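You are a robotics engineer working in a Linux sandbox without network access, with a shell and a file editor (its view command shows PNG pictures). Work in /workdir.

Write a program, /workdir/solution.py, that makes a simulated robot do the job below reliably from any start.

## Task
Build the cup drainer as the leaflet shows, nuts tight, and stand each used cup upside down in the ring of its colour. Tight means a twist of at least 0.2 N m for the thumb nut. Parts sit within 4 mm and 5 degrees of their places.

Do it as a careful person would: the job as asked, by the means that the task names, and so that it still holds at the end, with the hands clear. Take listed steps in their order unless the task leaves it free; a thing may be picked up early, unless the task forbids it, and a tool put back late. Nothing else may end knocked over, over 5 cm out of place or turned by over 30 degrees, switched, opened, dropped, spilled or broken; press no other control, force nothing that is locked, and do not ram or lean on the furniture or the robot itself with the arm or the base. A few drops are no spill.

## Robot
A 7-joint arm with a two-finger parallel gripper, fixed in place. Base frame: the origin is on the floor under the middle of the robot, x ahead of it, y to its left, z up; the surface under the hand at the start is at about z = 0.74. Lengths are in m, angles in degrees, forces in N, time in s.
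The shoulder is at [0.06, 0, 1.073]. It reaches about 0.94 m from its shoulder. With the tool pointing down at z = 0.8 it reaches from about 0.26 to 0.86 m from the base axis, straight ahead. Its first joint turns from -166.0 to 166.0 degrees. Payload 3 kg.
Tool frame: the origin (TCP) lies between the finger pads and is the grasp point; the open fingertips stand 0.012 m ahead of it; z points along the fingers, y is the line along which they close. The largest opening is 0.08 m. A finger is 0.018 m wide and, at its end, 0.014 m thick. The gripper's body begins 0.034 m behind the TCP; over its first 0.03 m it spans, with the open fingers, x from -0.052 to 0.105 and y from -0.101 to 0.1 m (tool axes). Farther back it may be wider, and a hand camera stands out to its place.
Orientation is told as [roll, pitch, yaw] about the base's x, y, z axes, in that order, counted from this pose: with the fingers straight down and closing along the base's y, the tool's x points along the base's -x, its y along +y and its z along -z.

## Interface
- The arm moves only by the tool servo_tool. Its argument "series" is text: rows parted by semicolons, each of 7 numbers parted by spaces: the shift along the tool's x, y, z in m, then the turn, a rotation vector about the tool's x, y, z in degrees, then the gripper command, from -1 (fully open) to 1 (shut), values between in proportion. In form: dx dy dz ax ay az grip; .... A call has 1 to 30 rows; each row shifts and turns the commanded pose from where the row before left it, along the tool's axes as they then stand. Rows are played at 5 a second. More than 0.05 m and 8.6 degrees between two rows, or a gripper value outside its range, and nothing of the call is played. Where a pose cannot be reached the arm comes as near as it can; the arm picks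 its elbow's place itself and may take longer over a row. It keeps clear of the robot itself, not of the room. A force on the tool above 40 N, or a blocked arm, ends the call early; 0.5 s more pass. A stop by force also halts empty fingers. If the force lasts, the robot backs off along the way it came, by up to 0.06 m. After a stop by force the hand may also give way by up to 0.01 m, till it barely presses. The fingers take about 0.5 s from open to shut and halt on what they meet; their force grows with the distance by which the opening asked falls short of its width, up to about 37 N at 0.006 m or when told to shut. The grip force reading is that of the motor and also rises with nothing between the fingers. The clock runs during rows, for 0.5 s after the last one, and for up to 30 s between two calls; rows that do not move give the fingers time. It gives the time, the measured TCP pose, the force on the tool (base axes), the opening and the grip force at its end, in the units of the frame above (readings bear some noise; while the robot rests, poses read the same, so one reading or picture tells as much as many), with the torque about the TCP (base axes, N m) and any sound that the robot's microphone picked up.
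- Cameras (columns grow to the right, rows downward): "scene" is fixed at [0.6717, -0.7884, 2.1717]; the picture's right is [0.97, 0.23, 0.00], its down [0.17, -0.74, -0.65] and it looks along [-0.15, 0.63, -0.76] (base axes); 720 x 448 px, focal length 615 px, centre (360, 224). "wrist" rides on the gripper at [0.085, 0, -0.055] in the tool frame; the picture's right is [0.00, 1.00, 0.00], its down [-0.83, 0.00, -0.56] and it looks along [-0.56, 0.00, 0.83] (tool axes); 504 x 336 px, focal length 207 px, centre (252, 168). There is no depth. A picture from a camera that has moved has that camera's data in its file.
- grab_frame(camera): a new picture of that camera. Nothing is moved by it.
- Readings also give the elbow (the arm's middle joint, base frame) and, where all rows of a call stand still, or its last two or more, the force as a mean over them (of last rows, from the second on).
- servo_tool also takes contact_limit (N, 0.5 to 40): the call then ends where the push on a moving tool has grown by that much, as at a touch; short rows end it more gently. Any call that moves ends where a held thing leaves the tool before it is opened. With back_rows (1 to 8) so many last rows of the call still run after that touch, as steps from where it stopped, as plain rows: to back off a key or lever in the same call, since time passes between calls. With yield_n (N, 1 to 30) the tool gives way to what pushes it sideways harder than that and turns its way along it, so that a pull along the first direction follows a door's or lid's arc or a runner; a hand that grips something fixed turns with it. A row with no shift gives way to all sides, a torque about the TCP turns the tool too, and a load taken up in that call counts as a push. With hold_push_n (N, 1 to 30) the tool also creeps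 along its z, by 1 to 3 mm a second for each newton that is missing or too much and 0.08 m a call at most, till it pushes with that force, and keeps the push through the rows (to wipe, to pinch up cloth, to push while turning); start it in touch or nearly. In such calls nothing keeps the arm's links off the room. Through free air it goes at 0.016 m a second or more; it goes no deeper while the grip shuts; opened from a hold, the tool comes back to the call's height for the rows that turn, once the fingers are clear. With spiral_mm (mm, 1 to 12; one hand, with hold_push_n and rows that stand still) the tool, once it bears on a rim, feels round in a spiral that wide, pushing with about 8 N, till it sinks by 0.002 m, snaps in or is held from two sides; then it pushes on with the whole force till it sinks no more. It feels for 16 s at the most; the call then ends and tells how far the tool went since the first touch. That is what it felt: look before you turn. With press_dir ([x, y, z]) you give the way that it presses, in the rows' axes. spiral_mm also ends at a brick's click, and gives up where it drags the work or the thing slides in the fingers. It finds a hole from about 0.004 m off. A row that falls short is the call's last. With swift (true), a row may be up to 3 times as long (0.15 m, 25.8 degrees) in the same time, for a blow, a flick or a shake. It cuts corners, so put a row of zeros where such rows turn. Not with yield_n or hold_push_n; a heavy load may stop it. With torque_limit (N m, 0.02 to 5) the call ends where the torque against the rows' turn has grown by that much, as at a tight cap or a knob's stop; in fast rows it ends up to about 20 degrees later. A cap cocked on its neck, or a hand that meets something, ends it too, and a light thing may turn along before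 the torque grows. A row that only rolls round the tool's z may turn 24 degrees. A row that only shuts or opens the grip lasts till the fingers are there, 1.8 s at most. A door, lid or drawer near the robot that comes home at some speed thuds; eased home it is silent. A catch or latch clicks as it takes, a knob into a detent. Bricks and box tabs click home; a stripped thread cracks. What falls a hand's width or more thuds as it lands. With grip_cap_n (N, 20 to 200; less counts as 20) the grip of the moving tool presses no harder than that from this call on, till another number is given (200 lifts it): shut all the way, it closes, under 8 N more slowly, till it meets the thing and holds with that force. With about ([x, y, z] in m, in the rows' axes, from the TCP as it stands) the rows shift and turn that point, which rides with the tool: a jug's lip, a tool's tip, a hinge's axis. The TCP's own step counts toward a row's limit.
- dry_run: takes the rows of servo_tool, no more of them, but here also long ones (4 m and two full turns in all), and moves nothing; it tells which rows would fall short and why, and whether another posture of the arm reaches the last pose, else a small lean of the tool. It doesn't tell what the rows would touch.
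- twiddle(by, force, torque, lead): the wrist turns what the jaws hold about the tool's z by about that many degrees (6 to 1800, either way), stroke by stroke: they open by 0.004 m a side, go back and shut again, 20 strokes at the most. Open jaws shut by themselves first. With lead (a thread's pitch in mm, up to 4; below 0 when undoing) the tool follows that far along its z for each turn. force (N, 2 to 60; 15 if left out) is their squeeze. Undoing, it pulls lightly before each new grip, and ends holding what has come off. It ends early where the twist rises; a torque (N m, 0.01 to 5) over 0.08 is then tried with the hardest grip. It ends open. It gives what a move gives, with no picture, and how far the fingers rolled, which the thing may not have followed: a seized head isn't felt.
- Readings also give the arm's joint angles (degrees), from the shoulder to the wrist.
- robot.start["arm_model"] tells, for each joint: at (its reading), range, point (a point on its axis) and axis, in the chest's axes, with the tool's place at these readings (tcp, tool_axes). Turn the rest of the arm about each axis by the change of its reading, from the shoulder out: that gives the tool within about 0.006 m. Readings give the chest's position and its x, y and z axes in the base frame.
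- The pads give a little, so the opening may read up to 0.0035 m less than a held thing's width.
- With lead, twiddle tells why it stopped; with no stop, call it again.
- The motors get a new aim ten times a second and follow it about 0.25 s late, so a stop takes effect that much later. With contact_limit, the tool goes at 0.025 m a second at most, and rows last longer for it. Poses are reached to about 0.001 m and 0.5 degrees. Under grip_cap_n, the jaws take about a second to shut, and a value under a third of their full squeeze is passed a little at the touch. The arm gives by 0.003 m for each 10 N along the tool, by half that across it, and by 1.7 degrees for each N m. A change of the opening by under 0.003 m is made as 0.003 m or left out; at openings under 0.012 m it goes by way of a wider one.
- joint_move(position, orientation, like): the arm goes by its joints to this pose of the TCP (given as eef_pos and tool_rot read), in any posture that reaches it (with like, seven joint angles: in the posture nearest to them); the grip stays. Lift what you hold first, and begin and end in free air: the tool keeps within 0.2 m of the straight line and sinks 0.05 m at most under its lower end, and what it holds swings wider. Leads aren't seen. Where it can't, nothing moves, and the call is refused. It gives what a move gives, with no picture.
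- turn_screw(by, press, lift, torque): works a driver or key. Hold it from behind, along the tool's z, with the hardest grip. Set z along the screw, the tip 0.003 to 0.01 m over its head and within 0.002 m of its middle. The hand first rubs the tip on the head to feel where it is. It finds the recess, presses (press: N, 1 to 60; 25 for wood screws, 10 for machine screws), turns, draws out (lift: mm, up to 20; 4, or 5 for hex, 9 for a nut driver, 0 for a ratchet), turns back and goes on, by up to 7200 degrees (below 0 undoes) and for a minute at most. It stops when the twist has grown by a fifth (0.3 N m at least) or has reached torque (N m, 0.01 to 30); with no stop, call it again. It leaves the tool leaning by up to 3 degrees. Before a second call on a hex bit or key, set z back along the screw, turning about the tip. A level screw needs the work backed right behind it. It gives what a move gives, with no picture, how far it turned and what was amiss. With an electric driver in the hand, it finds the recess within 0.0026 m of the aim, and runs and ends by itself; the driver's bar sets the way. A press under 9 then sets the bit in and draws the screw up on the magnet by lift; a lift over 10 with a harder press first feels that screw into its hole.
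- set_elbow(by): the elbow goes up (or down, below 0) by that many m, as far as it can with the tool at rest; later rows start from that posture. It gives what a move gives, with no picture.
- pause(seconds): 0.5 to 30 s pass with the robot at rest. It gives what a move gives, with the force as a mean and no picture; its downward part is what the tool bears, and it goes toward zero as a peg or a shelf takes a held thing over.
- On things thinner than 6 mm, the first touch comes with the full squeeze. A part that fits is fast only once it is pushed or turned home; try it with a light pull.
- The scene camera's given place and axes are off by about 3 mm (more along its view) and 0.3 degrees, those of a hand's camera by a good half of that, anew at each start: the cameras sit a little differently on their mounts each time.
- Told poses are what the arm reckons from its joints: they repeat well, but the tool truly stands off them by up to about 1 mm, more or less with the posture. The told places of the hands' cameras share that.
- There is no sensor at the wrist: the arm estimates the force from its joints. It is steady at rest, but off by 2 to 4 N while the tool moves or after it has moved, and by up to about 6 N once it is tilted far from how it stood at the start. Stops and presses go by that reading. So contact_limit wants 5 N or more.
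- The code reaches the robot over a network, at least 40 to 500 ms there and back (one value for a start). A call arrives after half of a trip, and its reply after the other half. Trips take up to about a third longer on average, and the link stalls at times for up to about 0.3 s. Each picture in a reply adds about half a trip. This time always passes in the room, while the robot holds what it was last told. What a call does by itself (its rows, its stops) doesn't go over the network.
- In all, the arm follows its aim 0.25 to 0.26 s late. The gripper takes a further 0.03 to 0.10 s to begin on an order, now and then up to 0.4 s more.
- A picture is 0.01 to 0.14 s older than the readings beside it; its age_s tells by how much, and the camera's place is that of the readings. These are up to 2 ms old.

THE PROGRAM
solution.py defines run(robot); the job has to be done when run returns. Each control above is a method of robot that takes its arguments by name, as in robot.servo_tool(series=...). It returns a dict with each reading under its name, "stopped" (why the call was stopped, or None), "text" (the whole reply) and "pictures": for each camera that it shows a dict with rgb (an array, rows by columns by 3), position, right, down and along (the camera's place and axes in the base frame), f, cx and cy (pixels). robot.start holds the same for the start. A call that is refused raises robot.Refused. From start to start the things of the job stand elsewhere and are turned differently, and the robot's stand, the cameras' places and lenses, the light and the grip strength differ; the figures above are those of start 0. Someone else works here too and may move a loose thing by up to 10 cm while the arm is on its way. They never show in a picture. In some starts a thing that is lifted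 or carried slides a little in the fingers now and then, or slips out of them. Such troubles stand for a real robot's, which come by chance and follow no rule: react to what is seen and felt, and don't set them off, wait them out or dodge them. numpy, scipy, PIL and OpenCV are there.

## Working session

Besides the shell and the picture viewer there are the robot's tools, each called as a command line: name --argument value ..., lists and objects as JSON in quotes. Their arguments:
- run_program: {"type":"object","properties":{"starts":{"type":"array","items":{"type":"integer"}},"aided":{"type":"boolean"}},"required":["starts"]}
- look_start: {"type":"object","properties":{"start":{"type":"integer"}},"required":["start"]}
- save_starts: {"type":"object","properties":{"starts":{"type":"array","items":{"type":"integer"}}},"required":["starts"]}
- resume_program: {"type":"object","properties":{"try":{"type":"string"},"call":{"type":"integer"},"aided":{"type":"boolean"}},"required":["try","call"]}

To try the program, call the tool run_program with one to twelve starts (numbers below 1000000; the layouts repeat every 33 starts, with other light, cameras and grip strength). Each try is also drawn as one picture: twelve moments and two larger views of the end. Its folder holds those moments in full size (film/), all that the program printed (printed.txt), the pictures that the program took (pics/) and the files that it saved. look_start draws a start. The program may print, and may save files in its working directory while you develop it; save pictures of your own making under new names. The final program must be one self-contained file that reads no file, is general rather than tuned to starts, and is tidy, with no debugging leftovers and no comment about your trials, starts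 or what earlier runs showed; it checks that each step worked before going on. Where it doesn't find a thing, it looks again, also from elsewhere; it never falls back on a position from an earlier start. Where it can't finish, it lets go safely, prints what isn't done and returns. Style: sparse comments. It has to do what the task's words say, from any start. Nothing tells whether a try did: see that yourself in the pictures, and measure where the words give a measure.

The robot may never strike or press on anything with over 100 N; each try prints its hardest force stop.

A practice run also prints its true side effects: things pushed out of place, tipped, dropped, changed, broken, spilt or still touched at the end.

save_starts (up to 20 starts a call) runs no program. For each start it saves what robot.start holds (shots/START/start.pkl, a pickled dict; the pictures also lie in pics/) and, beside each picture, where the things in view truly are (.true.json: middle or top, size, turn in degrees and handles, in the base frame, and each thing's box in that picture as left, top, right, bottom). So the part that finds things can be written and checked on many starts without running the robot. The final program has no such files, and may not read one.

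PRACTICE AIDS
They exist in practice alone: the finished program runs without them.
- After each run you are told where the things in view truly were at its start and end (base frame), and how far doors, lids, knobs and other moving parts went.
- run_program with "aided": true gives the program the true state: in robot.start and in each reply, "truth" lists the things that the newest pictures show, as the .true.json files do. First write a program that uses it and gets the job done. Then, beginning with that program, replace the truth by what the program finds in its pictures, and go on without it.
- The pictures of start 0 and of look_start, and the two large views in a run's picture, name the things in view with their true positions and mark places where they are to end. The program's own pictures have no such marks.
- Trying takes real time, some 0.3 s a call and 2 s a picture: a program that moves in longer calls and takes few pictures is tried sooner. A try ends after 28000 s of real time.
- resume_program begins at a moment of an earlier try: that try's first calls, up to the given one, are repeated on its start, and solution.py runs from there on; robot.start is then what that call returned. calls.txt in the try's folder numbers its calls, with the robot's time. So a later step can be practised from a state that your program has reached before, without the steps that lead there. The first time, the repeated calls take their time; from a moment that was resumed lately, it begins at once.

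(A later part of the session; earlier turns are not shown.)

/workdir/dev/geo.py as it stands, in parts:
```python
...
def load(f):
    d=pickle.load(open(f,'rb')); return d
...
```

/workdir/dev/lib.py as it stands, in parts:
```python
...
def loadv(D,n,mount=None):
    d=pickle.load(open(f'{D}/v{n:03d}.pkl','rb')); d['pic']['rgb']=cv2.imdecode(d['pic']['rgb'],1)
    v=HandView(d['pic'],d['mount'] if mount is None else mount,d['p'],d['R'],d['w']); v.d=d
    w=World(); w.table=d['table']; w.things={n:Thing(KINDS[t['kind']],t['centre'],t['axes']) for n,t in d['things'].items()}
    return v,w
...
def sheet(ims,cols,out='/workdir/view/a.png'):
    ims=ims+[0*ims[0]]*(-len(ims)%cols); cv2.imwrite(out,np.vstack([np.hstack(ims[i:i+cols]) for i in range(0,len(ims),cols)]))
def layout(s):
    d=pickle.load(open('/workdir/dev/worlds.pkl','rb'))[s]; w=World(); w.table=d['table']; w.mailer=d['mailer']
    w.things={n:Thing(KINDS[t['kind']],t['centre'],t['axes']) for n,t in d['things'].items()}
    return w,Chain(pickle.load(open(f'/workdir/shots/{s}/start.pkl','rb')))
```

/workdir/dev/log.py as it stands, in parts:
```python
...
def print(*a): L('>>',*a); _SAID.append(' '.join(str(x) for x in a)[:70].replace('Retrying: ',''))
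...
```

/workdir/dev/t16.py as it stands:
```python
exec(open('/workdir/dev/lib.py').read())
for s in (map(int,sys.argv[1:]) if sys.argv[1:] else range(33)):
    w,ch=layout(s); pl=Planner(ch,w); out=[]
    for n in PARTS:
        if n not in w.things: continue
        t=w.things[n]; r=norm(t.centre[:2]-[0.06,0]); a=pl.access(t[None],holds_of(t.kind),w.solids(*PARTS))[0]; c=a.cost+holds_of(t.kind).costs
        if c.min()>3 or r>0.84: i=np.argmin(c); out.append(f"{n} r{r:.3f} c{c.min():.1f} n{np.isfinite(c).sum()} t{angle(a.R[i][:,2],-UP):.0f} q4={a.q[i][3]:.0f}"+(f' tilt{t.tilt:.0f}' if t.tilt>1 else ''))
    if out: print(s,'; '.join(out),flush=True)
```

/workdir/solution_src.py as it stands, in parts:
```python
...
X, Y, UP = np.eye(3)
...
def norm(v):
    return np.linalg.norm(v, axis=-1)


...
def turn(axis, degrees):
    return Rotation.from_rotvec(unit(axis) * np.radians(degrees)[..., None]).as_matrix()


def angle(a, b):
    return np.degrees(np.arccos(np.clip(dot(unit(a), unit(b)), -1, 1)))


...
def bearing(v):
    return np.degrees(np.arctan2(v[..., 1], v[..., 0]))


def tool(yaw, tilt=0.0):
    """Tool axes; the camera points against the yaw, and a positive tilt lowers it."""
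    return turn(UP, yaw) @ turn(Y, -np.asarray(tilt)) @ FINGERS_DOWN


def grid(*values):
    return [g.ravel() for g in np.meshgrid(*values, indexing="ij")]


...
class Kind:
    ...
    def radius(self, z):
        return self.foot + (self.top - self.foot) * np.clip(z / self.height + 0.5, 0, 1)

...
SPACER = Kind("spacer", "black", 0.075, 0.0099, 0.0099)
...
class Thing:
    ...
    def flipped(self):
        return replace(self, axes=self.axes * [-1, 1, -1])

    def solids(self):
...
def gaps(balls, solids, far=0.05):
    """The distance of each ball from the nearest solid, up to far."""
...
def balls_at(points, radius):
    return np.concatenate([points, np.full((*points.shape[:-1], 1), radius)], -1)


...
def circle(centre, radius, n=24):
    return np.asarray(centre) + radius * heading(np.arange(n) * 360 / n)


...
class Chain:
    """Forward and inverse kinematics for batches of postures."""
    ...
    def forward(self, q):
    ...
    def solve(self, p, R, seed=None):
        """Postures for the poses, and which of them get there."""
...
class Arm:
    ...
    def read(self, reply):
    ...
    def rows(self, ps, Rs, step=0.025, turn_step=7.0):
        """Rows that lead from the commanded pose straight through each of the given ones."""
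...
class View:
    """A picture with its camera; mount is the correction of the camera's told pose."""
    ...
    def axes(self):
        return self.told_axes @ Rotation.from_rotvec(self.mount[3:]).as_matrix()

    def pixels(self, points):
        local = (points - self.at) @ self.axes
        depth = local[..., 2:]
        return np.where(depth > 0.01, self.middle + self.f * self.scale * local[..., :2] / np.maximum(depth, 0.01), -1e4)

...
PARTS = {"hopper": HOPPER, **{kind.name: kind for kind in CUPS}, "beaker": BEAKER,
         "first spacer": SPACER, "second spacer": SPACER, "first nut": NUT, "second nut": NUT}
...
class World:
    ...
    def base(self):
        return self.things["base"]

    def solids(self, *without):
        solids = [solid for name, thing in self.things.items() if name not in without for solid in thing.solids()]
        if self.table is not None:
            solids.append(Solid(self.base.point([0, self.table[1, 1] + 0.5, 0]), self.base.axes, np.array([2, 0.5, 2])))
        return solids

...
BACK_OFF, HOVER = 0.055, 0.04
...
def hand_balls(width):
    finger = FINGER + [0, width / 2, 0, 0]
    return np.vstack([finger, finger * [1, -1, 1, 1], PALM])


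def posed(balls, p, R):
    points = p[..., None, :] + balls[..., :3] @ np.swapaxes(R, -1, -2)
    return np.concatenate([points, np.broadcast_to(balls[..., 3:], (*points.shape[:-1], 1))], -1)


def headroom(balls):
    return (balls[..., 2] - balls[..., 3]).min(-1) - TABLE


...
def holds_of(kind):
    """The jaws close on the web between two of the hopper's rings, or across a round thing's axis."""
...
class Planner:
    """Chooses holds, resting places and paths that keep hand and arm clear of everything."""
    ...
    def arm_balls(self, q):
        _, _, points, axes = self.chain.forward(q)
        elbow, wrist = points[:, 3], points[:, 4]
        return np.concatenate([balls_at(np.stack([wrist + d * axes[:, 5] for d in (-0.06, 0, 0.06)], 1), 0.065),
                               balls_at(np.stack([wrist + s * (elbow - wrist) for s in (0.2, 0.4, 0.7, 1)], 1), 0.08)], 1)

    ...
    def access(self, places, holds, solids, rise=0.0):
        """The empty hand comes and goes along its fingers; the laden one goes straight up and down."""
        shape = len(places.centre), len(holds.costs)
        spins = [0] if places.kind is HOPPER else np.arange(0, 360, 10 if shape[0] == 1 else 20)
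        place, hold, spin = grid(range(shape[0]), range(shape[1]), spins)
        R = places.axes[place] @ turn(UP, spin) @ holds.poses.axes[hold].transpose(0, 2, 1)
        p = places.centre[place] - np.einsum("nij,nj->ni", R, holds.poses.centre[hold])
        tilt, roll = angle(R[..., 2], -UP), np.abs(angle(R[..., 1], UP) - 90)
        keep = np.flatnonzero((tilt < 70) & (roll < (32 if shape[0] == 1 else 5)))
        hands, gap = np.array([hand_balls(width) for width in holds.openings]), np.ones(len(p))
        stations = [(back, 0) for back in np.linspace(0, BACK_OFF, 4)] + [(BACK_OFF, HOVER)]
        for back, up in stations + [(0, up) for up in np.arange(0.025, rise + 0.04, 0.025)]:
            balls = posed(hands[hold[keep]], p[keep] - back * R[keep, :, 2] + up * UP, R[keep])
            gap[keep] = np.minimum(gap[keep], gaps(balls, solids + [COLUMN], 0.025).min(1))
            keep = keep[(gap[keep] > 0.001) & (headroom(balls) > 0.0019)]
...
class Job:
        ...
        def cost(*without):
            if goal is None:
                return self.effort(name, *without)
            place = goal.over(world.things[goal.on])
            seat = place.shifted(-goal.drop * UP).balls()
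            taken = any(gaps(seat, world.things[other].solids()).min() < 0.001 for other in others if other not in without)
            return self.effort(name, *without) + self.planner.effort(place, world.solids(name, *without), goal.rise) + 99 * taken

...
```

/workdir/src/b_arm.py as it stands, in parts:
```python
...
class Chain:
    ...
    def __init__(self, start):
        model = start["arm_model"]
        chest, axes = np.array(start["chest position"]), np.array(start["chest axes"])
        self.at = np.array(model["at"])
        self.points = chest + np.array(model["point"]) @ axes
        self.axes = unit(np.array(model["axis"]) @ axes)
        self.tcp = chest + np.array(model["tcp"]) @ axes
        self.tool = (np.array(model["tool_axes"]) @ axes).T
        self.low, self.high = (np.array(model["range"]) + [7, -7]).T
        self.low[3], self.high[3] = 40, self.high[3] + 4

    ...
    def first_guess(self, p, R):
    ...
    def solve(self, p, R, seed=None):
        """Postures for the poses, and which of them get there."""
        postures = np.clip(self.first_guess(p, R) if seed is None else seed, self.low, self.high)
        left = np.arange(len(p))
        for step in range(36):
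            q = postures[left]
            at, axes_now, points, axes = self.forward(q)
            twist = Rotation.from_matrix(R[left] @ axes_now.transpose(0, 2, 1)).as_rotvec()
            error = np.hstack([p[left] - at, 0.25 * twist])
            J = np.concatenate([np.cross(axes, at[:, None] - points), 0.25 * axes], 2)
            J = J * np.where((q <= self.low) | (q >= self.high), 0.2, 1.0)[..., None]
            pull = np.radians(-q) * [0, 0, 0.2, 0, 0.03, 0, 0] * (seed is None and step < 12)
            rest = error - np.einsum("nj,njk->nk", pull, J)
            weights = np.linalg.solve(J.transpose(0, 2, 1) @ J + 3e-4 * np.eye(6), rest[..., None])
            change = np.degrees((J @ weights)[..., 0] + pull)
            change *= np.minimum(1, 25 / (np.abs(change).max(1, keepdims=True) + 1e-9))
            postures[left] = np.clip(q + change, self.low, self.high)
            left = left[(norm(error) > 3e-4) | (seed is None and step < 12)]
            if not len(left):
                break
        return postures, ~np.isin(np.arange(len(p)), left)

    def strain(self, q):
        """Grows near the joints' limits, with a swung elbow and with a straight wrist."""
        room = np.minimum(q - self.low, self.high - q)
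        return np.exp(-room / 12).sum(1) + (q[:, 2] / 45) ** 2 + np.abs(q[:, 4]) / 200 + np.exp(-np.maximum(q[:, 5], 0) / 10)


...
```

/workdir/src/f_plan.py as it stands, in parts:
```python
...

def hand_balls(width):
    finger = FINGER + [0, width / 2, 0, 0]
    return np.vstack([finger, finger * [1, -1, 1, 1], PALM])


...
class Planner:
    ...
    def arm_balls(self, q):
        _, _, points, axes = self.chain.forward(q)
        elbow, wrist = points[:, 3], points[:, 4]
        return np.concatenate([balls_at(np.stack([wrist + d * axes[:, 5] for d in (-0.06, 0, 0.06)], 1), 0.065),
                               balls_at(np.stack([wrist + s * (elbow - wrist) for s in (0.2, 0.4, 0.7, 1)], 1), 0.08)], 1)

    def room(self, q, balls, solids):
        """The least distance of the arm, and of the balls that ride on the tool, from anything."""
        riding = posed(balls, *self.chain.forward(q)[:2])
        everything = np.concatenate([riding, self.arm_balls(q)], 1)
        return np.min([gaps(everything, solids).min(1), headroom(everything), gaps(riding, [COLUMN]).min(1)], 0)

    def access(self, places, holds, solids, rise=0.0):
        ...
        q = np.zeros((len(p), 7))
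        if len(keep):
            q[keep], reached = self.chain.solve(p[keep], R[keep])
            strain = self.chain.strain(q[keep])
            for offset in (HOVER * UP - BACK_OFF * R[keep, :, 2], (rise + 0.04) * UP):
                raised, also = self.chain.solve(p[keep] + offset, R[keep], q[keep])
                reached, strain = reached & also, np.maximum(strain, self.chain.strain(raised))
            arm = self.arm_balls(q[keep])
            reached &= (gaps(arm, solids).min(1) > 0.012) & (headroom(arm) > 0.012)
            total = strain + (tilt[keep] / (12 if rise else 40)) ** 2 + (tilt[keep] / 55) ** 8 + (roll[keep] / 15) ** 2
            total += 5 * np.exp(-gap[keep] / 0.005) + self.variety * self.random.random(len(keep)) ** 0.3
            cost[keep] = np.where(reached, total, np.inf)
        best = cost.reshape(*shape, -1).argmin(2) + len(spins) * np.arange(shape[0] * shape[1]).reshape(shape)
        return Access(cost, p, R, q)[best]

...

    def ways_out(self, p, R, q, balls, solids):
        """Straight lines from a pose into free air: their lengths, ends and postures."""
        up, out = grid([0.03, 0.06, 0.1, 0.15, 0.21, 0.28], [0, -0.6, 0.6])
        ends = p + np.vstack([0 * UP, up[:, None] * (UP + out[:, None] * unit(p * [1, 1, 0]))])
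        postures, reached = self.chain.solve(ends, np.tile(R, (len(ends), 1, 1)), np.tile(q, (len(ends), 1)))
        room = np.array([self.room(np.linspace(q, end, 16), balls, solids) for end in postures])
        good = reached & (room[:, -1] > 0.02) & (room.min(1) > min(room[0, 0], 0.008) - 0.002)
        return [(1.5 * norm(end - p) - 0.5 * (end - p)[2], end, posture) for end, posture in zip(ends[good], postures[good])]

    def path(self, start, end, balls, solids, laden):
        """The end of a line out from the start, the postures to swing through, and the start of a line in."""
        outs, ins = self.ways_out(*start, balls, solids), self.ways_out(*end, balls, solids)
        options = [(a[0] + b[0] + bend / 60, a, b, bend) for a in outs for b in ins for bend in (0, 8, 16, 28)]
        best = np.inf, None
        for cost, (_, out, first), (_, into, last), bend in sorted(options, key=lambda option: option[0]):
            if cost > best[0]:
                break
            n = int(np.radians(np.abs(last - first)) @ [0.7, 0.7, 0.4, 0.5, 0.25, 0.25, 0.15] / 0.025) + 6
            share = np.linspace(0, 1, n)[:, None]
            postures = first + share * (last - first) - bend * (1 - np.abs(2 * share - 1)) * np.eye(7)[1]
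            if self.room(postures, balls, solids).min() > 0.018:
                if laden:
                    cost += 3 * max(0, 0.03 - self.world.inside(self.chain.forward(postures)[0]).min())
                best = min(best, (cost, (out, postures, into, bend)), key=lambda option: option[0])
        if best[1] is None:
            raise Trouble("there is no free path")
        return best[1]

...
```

View /workdir/view/a.png

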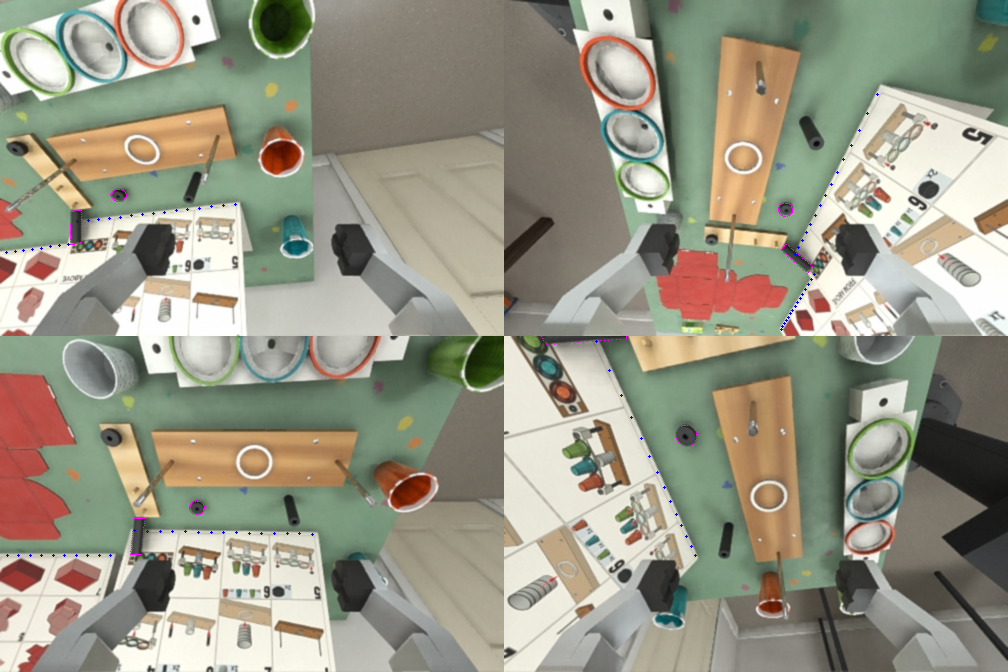

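```bash
cd /workdir; cat > dev/t17.py <<'E'
exec(open('/workdir/dev/lib.py').read())
for s,n in ((26,'first nut'),(26,'second spacer'),(6,'first nut'),(22,'first nut')):
  for low in (40,31):
    w,ch=layout(s); ch.low[3]=low; pl=Planner(ch,w); t=w.things[n]; H=holds_of(t.kind); so=w.solids(*PARTS)
    a0=pl.access(t[None],H,[])[0]; a1=pl.access(t[None],H,so)[0]
    f=lambda a:[(int(round(float(angle(a.R[i][:,2],-UP)))),int(bearing(-a.R[i][:,0])),round(float(a.cost[i]),1),int(a.q[i][3])) for i in np.argsort(a.cost)[:3] if a.cost[i]<99]
    old=ch.solve; ch.solve=lambda p,R,seed=None:(old(p,R,seed)[0],np.ones(len(p),bool)); a2=pl.access(t[None],H,so)[0]
    print(s,n,low,'free',f(a0),'solids',f(a1),'noreach',f(a2))
E
python dev/t17.py
```

```text
26 first nut 40 free [(10, 19, 0.3, 68), (10, 179, 0.4, 67), (20, 19, 0.5, 79)] solids [] noreach [(10, 79, 2.0, 40)]
26 first nut 31 free [(10, 19, 0.3, 68), (10, 179, 0.3, 67), (0, 29, 0.4, 49)] solids [] noreach [(10, 39, 2.1, 31), (20, 59, 2.1, 31)]
26 second spacer 40 free [(33, 43, 2.2, 42), (35, -138, 3.2, 49), (35, -138, 3.4, 46)] solids [] noreach [(43, -135, 7.5, 44), (43, -135, 8.1, 43), (53, -137, 8.7, 52)]
26 second spacer 31 free [(33, 43, 1.7, 42), (35, 41, 2.3, 38), (35, 41, 2.9, 32)] solids [] noreach [(43, -135, 7.2, 44), (34, -134, 7.2, 35), (43, -135, 7.8, 43)]
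6 first nut 40 free [(40, -150, 2.7, 44)] solids [] noreach [(30, -100, 3.6, 40), (20, -100, 4.1, 40), (40, -80, 5.5, 40)]
6 first nut 31 free [(40, -150, 2.3, 44)] solids [] noreach [(20, -10, 2.0, 31), (20, 79, 2.1, 31), (30, -10, 2.6, 31)]
22 first nut 40 free [(20, -10, 1.0, 51), (20, 159, 1.0, 51), (30, 149, 1.2, 62)] solids [(40, -140, 4.8, 44)] noreach [(40, -140, 4.8, 44)]
22 first nut 31 free [(20, -10, 0.7, 51), (20, 149, 0.8, 49), (30, 149, 1.1, 62)] solids [(40, -140, 4.4, 44)] noreach [(30, -90, 2.9, 31), (40, -80, 3.4, 31)]
```

```bash
cd /workdir; cat > dev/t17.py <<'E'
exec(open('/workdir/dev/lib.py').read())
def rep(s,n,tilts,yaws,short=0.009):
    w,ch=layout(s); ch.low[3]=31; t=w.things[n]; names=[k for k in w.things if k not in PARTS]; print(s,n,'base yaw',bearing(w.base.axes[:,1]).round(),'bearing',bearing(t.centre-[0.06,0,0]).round())
    for tilt in tilts:
        row=[]
        for yaw in yaws:
            R=tool(yaw,tilt); p=t.centre-short*R[:,2]; B=posed(hand_balls(0.044),p,R)
            g={k:gaps(B,w.things[k].solids()) for k in names}; k=min(g,key=lambda k:g[k].min())
            q,ok=ch.solve(p[None],R[None]); row.append(f"{yaw}:{g[k].min()*1e3:.0f}{k[0]}{np.argmin(g[k])}"+('' if ok[0] else '!'))
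        print(tilt,f'h{headroom(B)*1e3:.1f}',' '.join(row))
rep(26,'first nut',[-20,-10,0,10],[-150,-135,-120,-105,-90,30,45,60,75,90,105])
rep(6,'first nut',[-45,-40,-35,-30,30,35,40],[-170,-160,-150,-140,-130,-120,20,35,50])
print(np.c_[np.arange(len(hand_balls(0.044))),hand_balls(0.044)][[18,23,28,29,39,40,50,51,57,58,62,63,64,65,66,67,68,69]].round(3))
E
python dev/t17.py
```

```text
26 first nut base yaw 45.0 bearing 24.0
-20 h3.9 -150:6b69 -135:-4b69 -120:-8b69 -105:-3b69 -90:8b69 30:13f63! 45:11f63! 60:13f63! 75:7f18! 90:-5f18! 105:-12f18!
-10 h5.0 -150:10f65 -135:8f65 -120:11f65 -105:18f65 -90:15f50 30:23b65! 45:6b65! 60:-1b65! 75:8b65! 90:2f18! 105:-7f18
0 h6.0 -150:-9f65 -135:-11f65 -120:-8f65 -105:1f65 -90:9f50 30:21b65 45:-3b65 60:-16b65 75:1b65 90:9f18 105:-2f18
10 h5.0 -150:-27f65! -135:-30f65! -120:-26f65! -105:-16f65! -90:-1f65! 30:20b65 45:-6b65 60:-27b65 75:-1b65 90:15f18 105:3f18
6 first nut base yaw 45.0 bearing 36.0
-45 h1.8 -170:-14f29 -160:-3p63 -150:-3p63 -140:-0p63 -130:9p63 -120:13p52! 20:-57s71! 35:-11s71! 50:-26f62!
-40 h2.1 -170:-14f29 -160:-4f40 -150:3p63 -140:6p63 -130:13p63 -120:19p52! 20:-45s71! 35:-9f57! 50:-24f62!
-35 h2.6 -170:-13f18! -160:-6f40 -150:8f40 -140:12p63 -130:18p63 -120:25p52! 20:-23s71! 35:-9f62! 50:-23f62!
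-30 h3.0 -170:-14f18! -160:-8f40! -150:5f40! -140:18p63! -130:23p63! -120:30p19! 20:-1s71! 35:-9f62! 50:-21f62!
30 h1.0 -170:-19s65! -160:-1s65! -150:-5f51! -140:-14f58! -130:-21f58! -120:-21f58! 20:-13p65! 35:-9p65! 50:5p65!
35 h-9.3 -170:-20s65! -160:-23s71! -150:-12s71! -140:-14f58! -130:-23f58! -120:-28f58! 20:-19p65 35:-19p65 50:1p65
40 h-19.7 -170:-34s71! -160:-45s71! -150:-23s71! -140:-14f58! -130:-24f58! -120:-32f58! 20:-30p65 35:-30p65 50:-0p65
[[18.    -0.011 -0.091 -0.044  0.013]
 [23.    -0.011  0.    -0.044  0.013]
 [28.    -0.011  0.091 -0.044  0.013]
 [29.     0.    -0.091 -0.044  0.013]
 [39.     0.     0.091 -0.044  0.013]
 [40.     0.011 -0.091 -0.044  0.013]
 [50.     0.011  0.091 -0.044  0.013]
 [51.     0.    -0.077 -0.066  0.03 ]
 [57.     0.     0.077 -0.066  0.03 ]
 [58.     0.    -0.07  -0.092  0.038]
 [62.     0.     0.07  -0.092  0.038]
 [63.    -0.041  0.    -0.056  0.019]
 [64.    -0.041  0.    -0.08   0.019]
 [65.     0.092  0.    -0.066  0.027]
 [66.     0.07   0.    -0.085  0.02 ]
 [67.     0.045  0.    -0.1    0.02 ]
 [68.     0.     0.    -0.13   0.056]
 [69.     0.     0.    -0.17   0.056]]
```

```bash
cd /workdir; python - <<'E'
p='src/f_plan.py'; s=open(p).read()
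s=s.replace("for d in (-0.06, 0, 0.06)], 1), 0.065),","for d in (-0.06, 0, 0.06)], 1), 0.058),")
s=s.replace("for s in (0.2, 0.4, 0.7, 1)], 1), 0.08)], 1)","for s in (0.2, 0.4, 0.7, 1)], 1), 0.075)], 1)")
s=s.replace('''            reached &= (gaps(arm, solids).min(1) > 0.012) & (headroom(arm) > 0.012)
''','''            arm_gap = np.minimum(gaps(arm, solids).min(1), headroom(arm))
''')
s=s.replace('''            total += 5 * np.exp(-gap[keep] / 0.005) + self.variety * self.random.random(len(keep)) ** 0.3
            cost[keep] = np.where(reached, total, np.inf)
''','''            total += 5 * np.exp(-gap[keep] / 0.005) + 5 * np.exp(-np.maximum(arm_gap, 0) / 0.01)
            total += self.variety * self.random.random(len(keep)) ** 0.3
            cost[keep] = np.where(reached & (arm_gap > 0.002), total, np.inf)
''')
s=s.replace('''        good = reached & (room[:, -1] > 0.02) & (room.min(1) > min(room[0, 0], 0.008) - 0.002)
''','''        good = reached & (room[:, -1] > 0.02)
        good &= room.min(1) > min(room[0, 0], 0.008, room[good].min(1).max(initial=-1) if must else 1) - 0.002
''')
s=s.replace("def ways_out(self, p, R, q, balls, solids):","def ways_out(self, p, R, q, balls, solids, must=False):")
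s=s.replace('''        """Straight lines from a pose into free air: their lengths, ends and postures."""''','''        """Straight lines from a pose into free air, the roomiest at least if one must: their costs, ends and postures."""''')
s=s.replace("self.ways_out(*start, balls, solids), self","self.ways_out(*start, balls, solids, must=True), self")
open(p,'w').write(s)
p='src/b_arm.py'; s=open(p).read()
s=s.replace("self.low[3], self.high[3] = 40, self.high[3] + 4","self.low[3], self.high[3] = 33, self.high[3] + 4")
s=s.replace('''        postures = np.clip(self.first_guess(p, R) if seed is None else seed, self.low, self.high)
''','''        postures = np.clip(self.first_guess(p, R), self.low, self.high) if seed is None else seed.copy()
        low, high = np.minimum(postures, self.low), np.maximum(postures, self.high)
''')
s=s.replace("np.where((q <= self.low) | (q >= self.high), 0.2, 1.0)","np.where((q <= low[left]) | (q >= high[left]), 0.2, 1.0)")
s=s.replace("np.clip(q + change, self.low, self.high)","np.clip(q + change, low[left], high[left])")
s=s.replace("        room = np.minimum(q - self.low, self.high - q)\n","        room = np.minimum(q - self.low - 5 * np.eye(7)[3], self.high - q)\n")
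open(p,'w').write(s)
E
python dev/t16.py 5 6 10 16 17 22 26
```

```text
5 beaker r0.878 c2.1 n8 t30 q4=41; second nut r0.647 c3.3 n12 t0 q4=103
6 teal cup r0.856 c1.3 n10 t30 q4=53; first nut r0.883 cinf n0 t180 q4=0
10 second nut r0.807 c3.5 n4 t20 q4=70
16 second nut r0.652 c4.4 n3 t19 q4=99 tilt19
17 teal cup r0.873 c2.7 n8 t30 q4=42
22 first nut r0.843 c5.8 n2 t30 q4=34
26 teal cup r0.899 c4.0 n6 t40 q4=39; second spacer r0.890 cinf n0 t133 q4=0 tilt47; second nut r0.710 c3.3 n12 t0 q4=85
```

```bash
cd /workdir; cat > dev/t17.py <<'E'
exec(open('/workdir/dev/lib.py').read())
def rep(s,n,k=8):
    w,ch=layout(s); pl=Planner(ch,w); t0=w.things[n]; H=holds_of(t0.kind); so=w.solids(*PARTS); rows=[]
    for t in ([t0,t0.flipped()] if t0.kind is SPACER else [t0]):
        h,sp=grid(range(len(H.costs)),np.arange(0,360,5)); R=t.axes@turn(UP,sp)@H.poses.axes[h].transpose(0,2,1); p=t.centre-np.einsum('nij,nj->ni',R,H.poses.centre[h])
        m=(angle(R[...,2],-UP)<75)&(abs(angle(R[...,1],UP)-90)<45); h,R,p=h[m],R[m],p[m]
        q,ok=ch.solve(p,R); short=norm(ch.forward(q)[0]-p)
        for i in np.flatnonzero(short<0.01):
            B=posed(hand_balls(H.openings[h[i]]),p[i],R[i]); g=gaps(B,so); A=pl.arm_balls(q[i:i+1])[0]; ga=gaps(A,so)
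            ups=[ch.solve(p[i:i+1]+o,R[i:i+1],q[i:i+1])[1][0] for o in (HOVER*UP-BACK_OFF*R[i,:,2],0.04*UP)]
            rows.append((min(g.min(),headroom(B),ga.min(),0.003-short[i]),f"hold{(H.poses.centre[h[i]]*1e3).round()} tilt{angle(R[i,:,2],-UP):.0f} yaw{bearing(-R[i,:,0]):.0f} roll{angle(R[i,:,1],UP)-90:.0f} short{short[i]*1e3:.1f} g{g.min()*1e3:.0f}#{g.argmin()} head{headroom(B)*1e3:.1f} arm{ga.min()*1e3:.0f}#{ga.argmin()} {np.array(ups)*1} {q[i].round()}"))
    print(s,n); [print(' ',r[1]) for r in sorted(rows,key=lambda r:-r[0])[:k]]
rep(6,'first nut',6); rep(26,'second spacer')
E
python dev/t17.py
```

```text
6 first nut
  hold[0. 0. 9.] tilt40 yaw-125 roll0 short0.0 g18#63 head2.1 arm9#2 [1 1] [  19.   90.   38.   40.  -29.   21. -202.]
  hold[0. 0. 9.] tilt50 yaw-105 roll0 short4.6 g-0#19 head0.4 arm39#0 [1 1] [ 22.  92.  35.  33.  17.  30. 104.]
  hold[0. 0. 5.] tilt40 yaw-125 roll0 short5.8 g16#63 head-0.9 arm8#2 [1 1] [  20.   92.   40.   36.  -31.   22. -202.]
  hold[0. 0. 5.] tilt50 yaw-105 roll0 short6.3 g-1#51 head-2.2 arm38#0 [1 1] [ 21.  92.  37.  33.  15.  29. 104.]
  hold[0. 0. 9.] tilt50 yaw-130 roll0 short0.0 g6#63 head0.4 arm-6#2 [1 1] [  20.   89.   32.   46.  -20.    3. -202.]
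  hold[0. 0. 5.] tilt50 yaw-130 roll0 short0.0 g5#63 head-2.2 arm-6#2 [1 1] [  21.   91.   33.   43.  -22.    5. -202.]
26 second spacer
  hold[22.  0. 13.] tilt53 yaw-133 roll-6 short2.1 g-9#63 head4.2 arm-8#2 [1 1] [  -8.   92.   45.   51.  -45.    2. -202.]
  hold[22.  0. 13.] tilt53 yaw-133 roll-6 short2.1 g-9#63 head4.2 arm-8#2 [1 1] [  -8.   92.   45.   51.  -45.    2. -202.]
  hold[22.  0.  9.] tilt54 yaw-132 roll-9 short0.0 g-10#64 head1.2 arm-10#2 [1 1] [   1.   88.   29.   50.  -28.   -5. -202.]
  hold[22.  0.  9.] tilt54 yaw-132 roll-9 short0.0 g-10#64 head1.2 arm-10#2 [1 1] [   1.   88.   29.   50.  -28.   -5. -202.]
  hold[22.  0. 13.] tilt54 yaw-132 roll-9 short0.0 g-13#63 head3.5 arm-7#2 [1 1] [   0.   86.   27.   53.  -27.   -6. -202.]
  hold[22.  0. 13.] tilt54 yaw-132 roll-9 short0.0 g-13#63 head3.5 arm-7#2 [1 1] [   0.   86.   27.   53.  -27.   -6. -202.]
  hold[22.  0.  4.] tilt54 yaw-132 roll-9 short0.0 g-14#64 head-1.7 arm-14#2 [1 1] [   1.   91.   31.   46.  -31.   -3. -202.]
  hold[22.  0.  4.] tilt54 yaw-132 roll-9 short0.0 g-14#64 head-1.7 arm-14#2 [1 1] [   1.   91.   31.   46.  -31.   -3. -202.]
```

```bash
cd /workdir; cat > dev/t18.py <<'E'
exec(open('/workdir/dev/lib.py').read())
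ims=[]
for s in (6,26,3):
    P=pickle.load(open(f'/workdir/shots/{s}/start.pkl','rb')); ch=Chain(P); v=View(P['pictures']['scene'],np.zeros(6)); q=np.array([P['joint angles']])
    p,R,pts,ax=ch.forward(q); w=pts[0,4]; sc=6; u=v.pixels(w); x0,y0=int(u[0])-42,int(u[1])-40
    im=cv2.resize(np.ascontiguousarray(np.pad(np.asarray(P['pictures']['scene']['rgb']),((100,100),(100,100),(0,0)))[y0+100:y0+200,x0+100:x0+184,::-1]),None,fx=sc,fy=sc,interpolation=cv2.INTER_CUBIC)
    def dr(c,r,col): uu=(v.pixels(c)-[x0,y0]+0.5)*sc; cv2.circle(im,tuple(np.rint(uu).astype(int).tolist()),int(r*v.f/norm(c-v.at)*sc),col,1)
    for d in (-0.12,-0.06,0,0.06,0.12): dr(w+d*ax[0,5],0.003,(0,0,255) if d>0 else (255,0,0))
    for b in Planner(ch,None).arm_balls(q)[0][:4]: dr(b[:3],b[3],(0,200,0))
    ims.append(im); print(q,ax[0,5].round(2),(pts[0,6]-w).round(3),(p[0]-w).round(3))
sheet(ims,3)
E
python dev/t18.py; ls runs/022_start3/film | head -20
```

```text
[[ 75.4 -31.1   0.6 147.2   0.3  63.9  75.7]] [-0.97  0.25 -0.  ] [ 0.022  0.085 -0.107] [ 0.022  0.085 -0.207]
[[ 69.7 -35.7   1.1 151.2   0.7  64.5  70.2]] [-0.94  0.34 -0.  ] [ 0.03   0.083 -0.107] [ 0.03   0.083 -0.207]
00_0s.png
01_51s.png
02_80s.png
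03_105s.png
04_139s.png
05_176s.png
06_233s.png
07_329s.png
08_522s.png
09_740s.png
10_961s.png
11_1137s.pngTraceback (most recent call last):
  File "/workdir/dev/t18.py", line 6, in <module>
    im=cv2.resize(np.ascontiguousarray(np.pad(np.asarray(P['pictures']['scene']['rgb']),((100,100),(100,100),(0,0)))[y0+100:y0+200,x0+100:x0+184,::-1]),None,fx=sc,fy=sc,interpolation=cv2.INTER_CUBIC)
cv2.error: OpenCV(4.12.0) /io/opencv/modules/imgproc/src/resize.cpp:4208: error: (-215:Assertion failed) !ssize.empty() in function 'resize'
```

View /workdir/view/a.png

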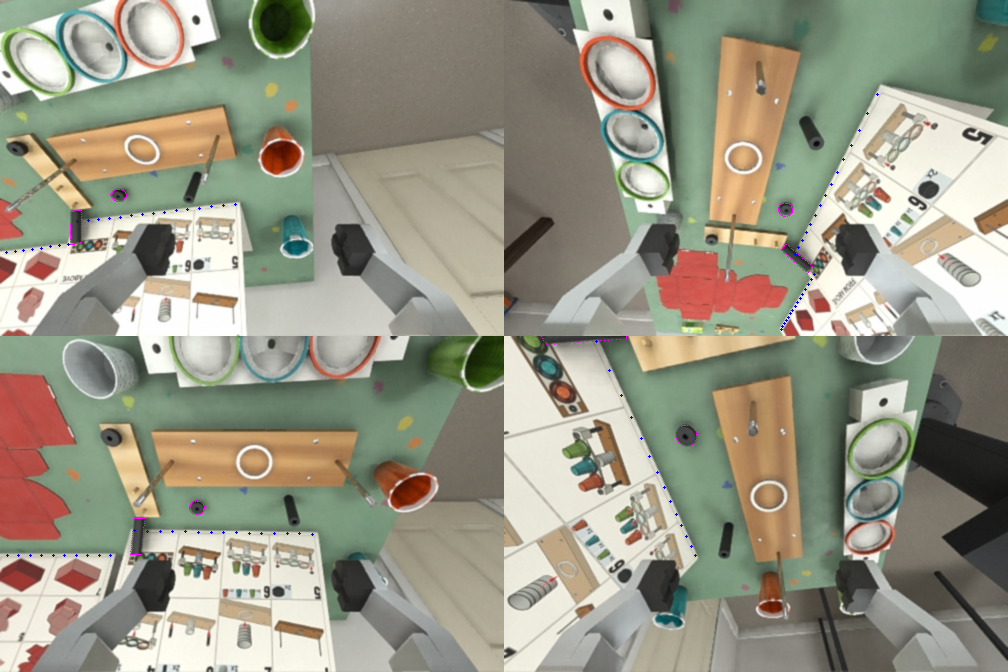

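```bash
cd /workdir; python - <<'E'
exec(open('/workdir/dev/lib.py').read())
ims=[]
for D,f,n in (('022_start3','07_329s.png',44),('022_start1',sorted(os.listdir('/workdir/runs/022_start1/film'))[7],44),('022_start3','11_1137s.png',104)):
    im=cv2.imread(f'/workdir/runs/{D}/film/{f}'); print(im.shape,f)
    P=pickle.load(open(f'/workdir/shots/{D.split("start")[1]}/start.pkl','rb')); ch=Chain(P); v=View(P['pictures']['scene'],np.zeros(6))
    q=loadv('/workdir/runs/'+D,n)[0].d['q'][None]; p,R,pts,ax=ch.forward(q); w=pts[0,4]-(0.038*UP if n==44 else 0); sc=5; u=v.pixels(w); x0,y0=int(u[0])-55,int(u[1])-50
    im=cv2.resize(np.ascontiguousarray(np.pad(im,((100,100),(100,100),(0,0)))[y0+100:y0+230,x0+100:x0+200]),None,fx=sc,fy=sc,interpolation=cv2.INTER_CUBIC)
    def dr(c,r,col): uu=(v.pixels(c)-[x0,y0]+0.5)*sc; cv2.circle(im,tuple(np.rint(uu).astype(int).tolist()),int(r*v.f/norm(c-v.at)*sc),col,1)
    for d in (-0.12,-0.06,0,0.06,0.12): dr(w+d*ax[0,5],0.003,(0,0,255) if d>0 else (255,0,0))
    for b in Planner(ch,None).arm_balls(q)[0][:5]: dr(b[:3]+w-pts[0,4],b[3],(0,200,0))
    ims.append(im); print(q,ax[0,5].round(2))
sheet(ims,3)
E
```

```text
(400, 640, 3) 07_329s.png
[[ 80.4  18.2 -24.2 117.5  10.3  46.1 -85.4]] [-0.77  0.64  0.  ]
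(400, 640, 3) 07_222s.png
[[  55.    57.7    4.5   59.4    3.9   77.  -132.8]] [-0.82  0.56  0.13]
(400, 640, 3) 11_1137s.png
[[ 44.9  12.2   2.3 102.8 -15.4  79.  -42.9]] [-0.78  0.57 -0.23]
```

View /workdir/view/a.png

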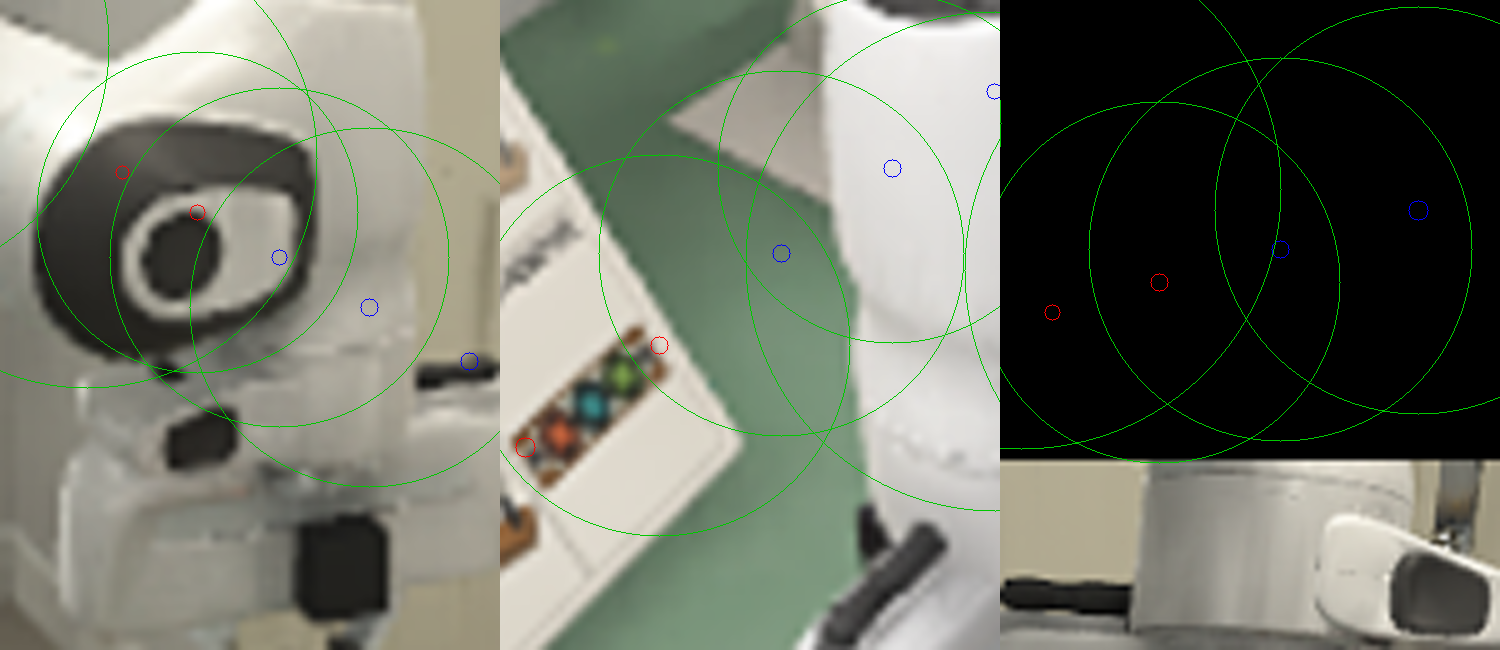

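```bash
cd /workdir; python - <<'E'
import cv2,numpy as np
cv2.imwrite('view/a.png',np.hstack([cv2.imread('runs/022_start3/film/07_329s.png'),cv2.imread('runs/022_start3/film/08_522s.png')]))
E
```

```text
(no output)
```

View /workdir/view/a.png

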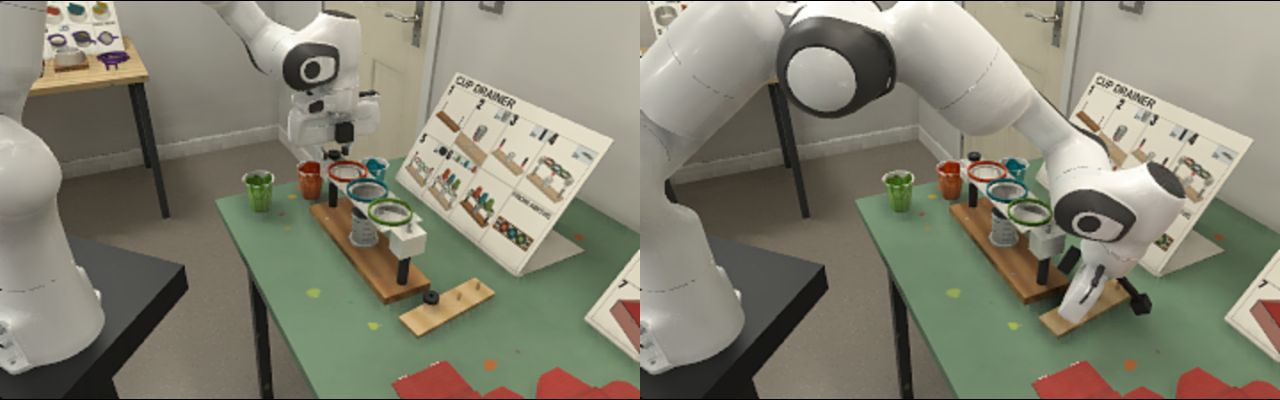

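```bash
cd /workdir; python - <<'E'
p='src/f_plan.py'; s=open(p).read()
a=s.index("        elbow, wrist = points[:, 3], points[:, 4]"); b=s.index("    def room(self")
s=s[:a]+'''        elbow, wrist, (aside, share, radius) = points[:, 3:4], points[:, 4:5], FOREARM.T[..., None]
        return balls_at(wrist + aside * axes[:, 5:6] + share * (elbow - wrist), radius)

'''+s[b:]
s=s.replace('''

def hand_balls(width):''','''
# Rows of the offset along the wrist's axis, the share of the way to the elbow, and the radius.
FOREARM = np.array([(0, 0, 0.056), (0.045, 0, 0.052), (0.08, 0, 0.05), (0.08, 0.2, 0.048), (0.05, 0.4, 0.06),
                    (0, 0.45, 0.06), (0, 0.7, 0.075), (0, 1, 0.085)])


def hand_balls(width):''')
open(p,'w').write(s)
E
sed -i 's/rep(6,.first nut.,6); rep(26,.second spacer.)/rep(6,"first nut",5); rep(26,"second spacer",5)/' dev/t17.py; python dev/t17.py; python dev/t16.py 6 22 26
```

```text
6 first nut
  hold[0. 0. 9.] tilt50 yaw-105 roll0 short4.6 g-0#19 head0.4 arm50#0 [1 1] [ 22.  92.  35.  33.  17.  30. 104.]
  hold[0. 0. 9.] tilt40 yaw-125 roll0 short0.0 g18#63 head2.1 arm-2#2 [1 1] [  19.   90.   38.   40.  -29.   21. -202.]
  hold[0. 0. 5.] tilt40 yaw-125 roll0 short5.8 g16#63 head-0.9 arm-2#2 [1 1] [  20.   92.   40.   36.  -31.   22. -202.]
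  hold[0. 0. 5.] tilt50 yaw-105 roll0 short6.3 g-1#51 head-2.2 arm50#0 [1 1] [ 21.  92.  37.  33.  15.  29. 104.]
  hold[0. 0. 9.] tilt30 yaw-130 roll0 short9.9 g23#63 head3.0 arm-9#2 [1 1] [  32.   87.    9.   33.    1.   32. -201.]
26 second spacer
  hold[22.  0. 13.] tilt53 yaw-133 roll-6 short2.1 g-9#63 head4.2 arm1#1 [1 1] [  -8.   92.   45.   51.  -45.    2. -202.]
  hold[22.  0. 13.] tilt53 yaw-133 roll-6 short2.1 g-9#63 head4.2 arm1#1 [1 1] [  -8.   92.   45.   51.  -45.    2. -202.]
  hold[22.  0.  9.] tilt54 yaw-132 roll-9 short0.0 g-10#64 head1.2 arm-5#1 [1 1] [   1.   88.   29.   50.  -28.   -5. -202.]
  hold[22.  0.  9.] tilt54 yaw-132 roll-9 short0.0 g-10#64 head1.2 arm-5#1 [1 1] [   1.   88.   29.   50.  -28.   -5. -202.]
  hold[22.  0. 13.] tilt54 yaw-132 roll-9 short0.0 g-13#63 head3.5 arm-2#1 [1 1] [   0.   86.   27.   53.  -27.   -6. -202.]
6 teal cup r0.856 c1.1 n10 t20 q4=45; first nut r0.883 cinf n0 t180 q4=0
22 first nut r0.843 c5.6 n3 t30 q4=34
26 teal cup r0.899 c3.6 n6 t40 q4=39; second spacer r0.890 cinf n0 t133 q4=0 tilt47; second nut r0.710 c3.3 n12 t0 q4=85
```

```bash
cd /workdir; cat > dev/t17.py <<'E'
exec(open('/workdir/dev/lib.py').read())
def rep(s,n,k=8,N=400000,sm=0.010):
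    rng=np.random.default_rng(1)
    w,ch=layout(s); ch.low-=5; ch.high+=5; ch.low[3]=30; pl=Planner(ch,w); t=w.things[n]; so=w.solids(*PARTS); kind=t.kind
    lean=rng.uniform(-180,180,N); ax=tool(0,lean).transpose(0,2,1); along=rng.uniform(-1,1,N)*max(0,kind.height/2-0.008)
    off=np.c_[rng.uniform(-0.005,0.005,N),np.zeros(N),rng.uniform(0.004,sm,N)]; c=off-along[:,None]*ax[...,2]
    R=t.axes@turn(UP,rng.uniform(0,360,N))@ax.transpose(0,2,1); p=t.centre-np.einsum('nij,nj->ni',R,c)
    i=np.flatnonzero((angle(R[...,2],-UP)<70)&(norm(p-0.207*R[...,2]-[0.06,0,1.073])<0.81))
    hb=hand_balls(2*kind.foot+0.014); B=posed(hb,p[i],R[i]); m=headroom(B)>0.0015; i,B=i[m],B[m]; g=gaps(B,so).min(1); m=g>0.001; i,g=i[m],g[m]
    q,ok=ch.solve(p[i],R[i]); i,g,q=i[ok],g[ok],q[ok]; A=gaps(pl.arm_balls(q),so); ga=A.min(1); print(s,n,len(i),(ga>0.002).sum())
    for j in np.argsort(-np.minimum(g,ga))[:k]:
        a=i[j]; print(f"  off{(off[a]*1e3).round()} along{along[a]*1e3:.0f} tilt{angle(R[a,:,2],-UP):.0f} yaw{bearing(-R[a,:,0]):.0f} roll{angle(R[a,:,1],UP)-90:.0f} g{g[j]*1e3:.0f} arm{ga[j]*1e3:.0f}#{A[j].argmin()} {q[j].round()}")
rep(6,'first nut',5); rep(26,'second spacer',8)
E
time python dev/t17.py
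```

```text
6 first nut 453 12
  off[ 1.  0. 10.] along0 tilt39 yaw-120 roll0 g19 arm8#2 [  17.   95.   51.   35.  -41.   27. -207.]
  off[-4.  0. 10.] along-0 tilt42 yaw-121 roll0 g21 arm6#2 [  16.   96.   53.   35.  -42.   25. -207.]
  off[-3.  0.  8.] along0 tilt43 yaw-121 roll0 g18 arm6#2 [  16.   96.   54.   36.  -43.   23. -207.]
  off[-1.  0.  8.] along0 tilt41 yaw-121 roll0 g19 arm6#2 [  17.   96.   53.   33.  -42.   26. -207.]
  off[ 1.  0. 10.] along-0 tilt37 yaw-121 roll0 g22 arm5#2 [  20.   94.   46.   32.  -35.   30. -207.]
26 second spacer 643 0
  off[0. 0. 9.] along-7 tilt52 yaw-134 roll-5 g2 arm-14#1 [  -6.   92.   47.   48.  -40.    6. -207.]
  off[5. 0. 9.] along-4 tilt51 yaw-135 roll-4 g2 arm-14#1 [  -7.   93.   50.   47.  -43.    9. -207.]
  off[1. 0. 9.] along-7 tilt50 yaw-135 roll-2 g4 arm-16#2 [  -9.   97.   58.   45.  -51.   15. -207.]
  off[ 4.  0. 10.] along-13 tilt46 yaw-136 roll-1 g2 arm-17#2 [ -11.   97.   61.   46.  -53.   20. -207.]
  off[-4.  0.  9.] along2 tilt59 yaw-130 roll-8 g1 arm-17#1 [  -2.   96.   45.   42.  -39.   -2. -207.]
  off[-1.  0.  7.] along-6 tilt53 yaw-134 roll-5 g4 arm-17#1 [  -5.   93.   47.   45.  -40.    6. -207.]
  off[3. 0. 8.] along-13 tilt46 yaw-136 roll-1 g2 arm-18#2 [ -10.   97.   60.   45.  -53.   19. -207.]
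  off[-3.  0.  5.] along-8 tilt55 yaw-133 roll-7 g1 arm-18#1 [  -3.   93.   43.   44.  -37.    2. -207.]
real	0m2.121s
user	0m2.493s
sys	0m0.251s
```

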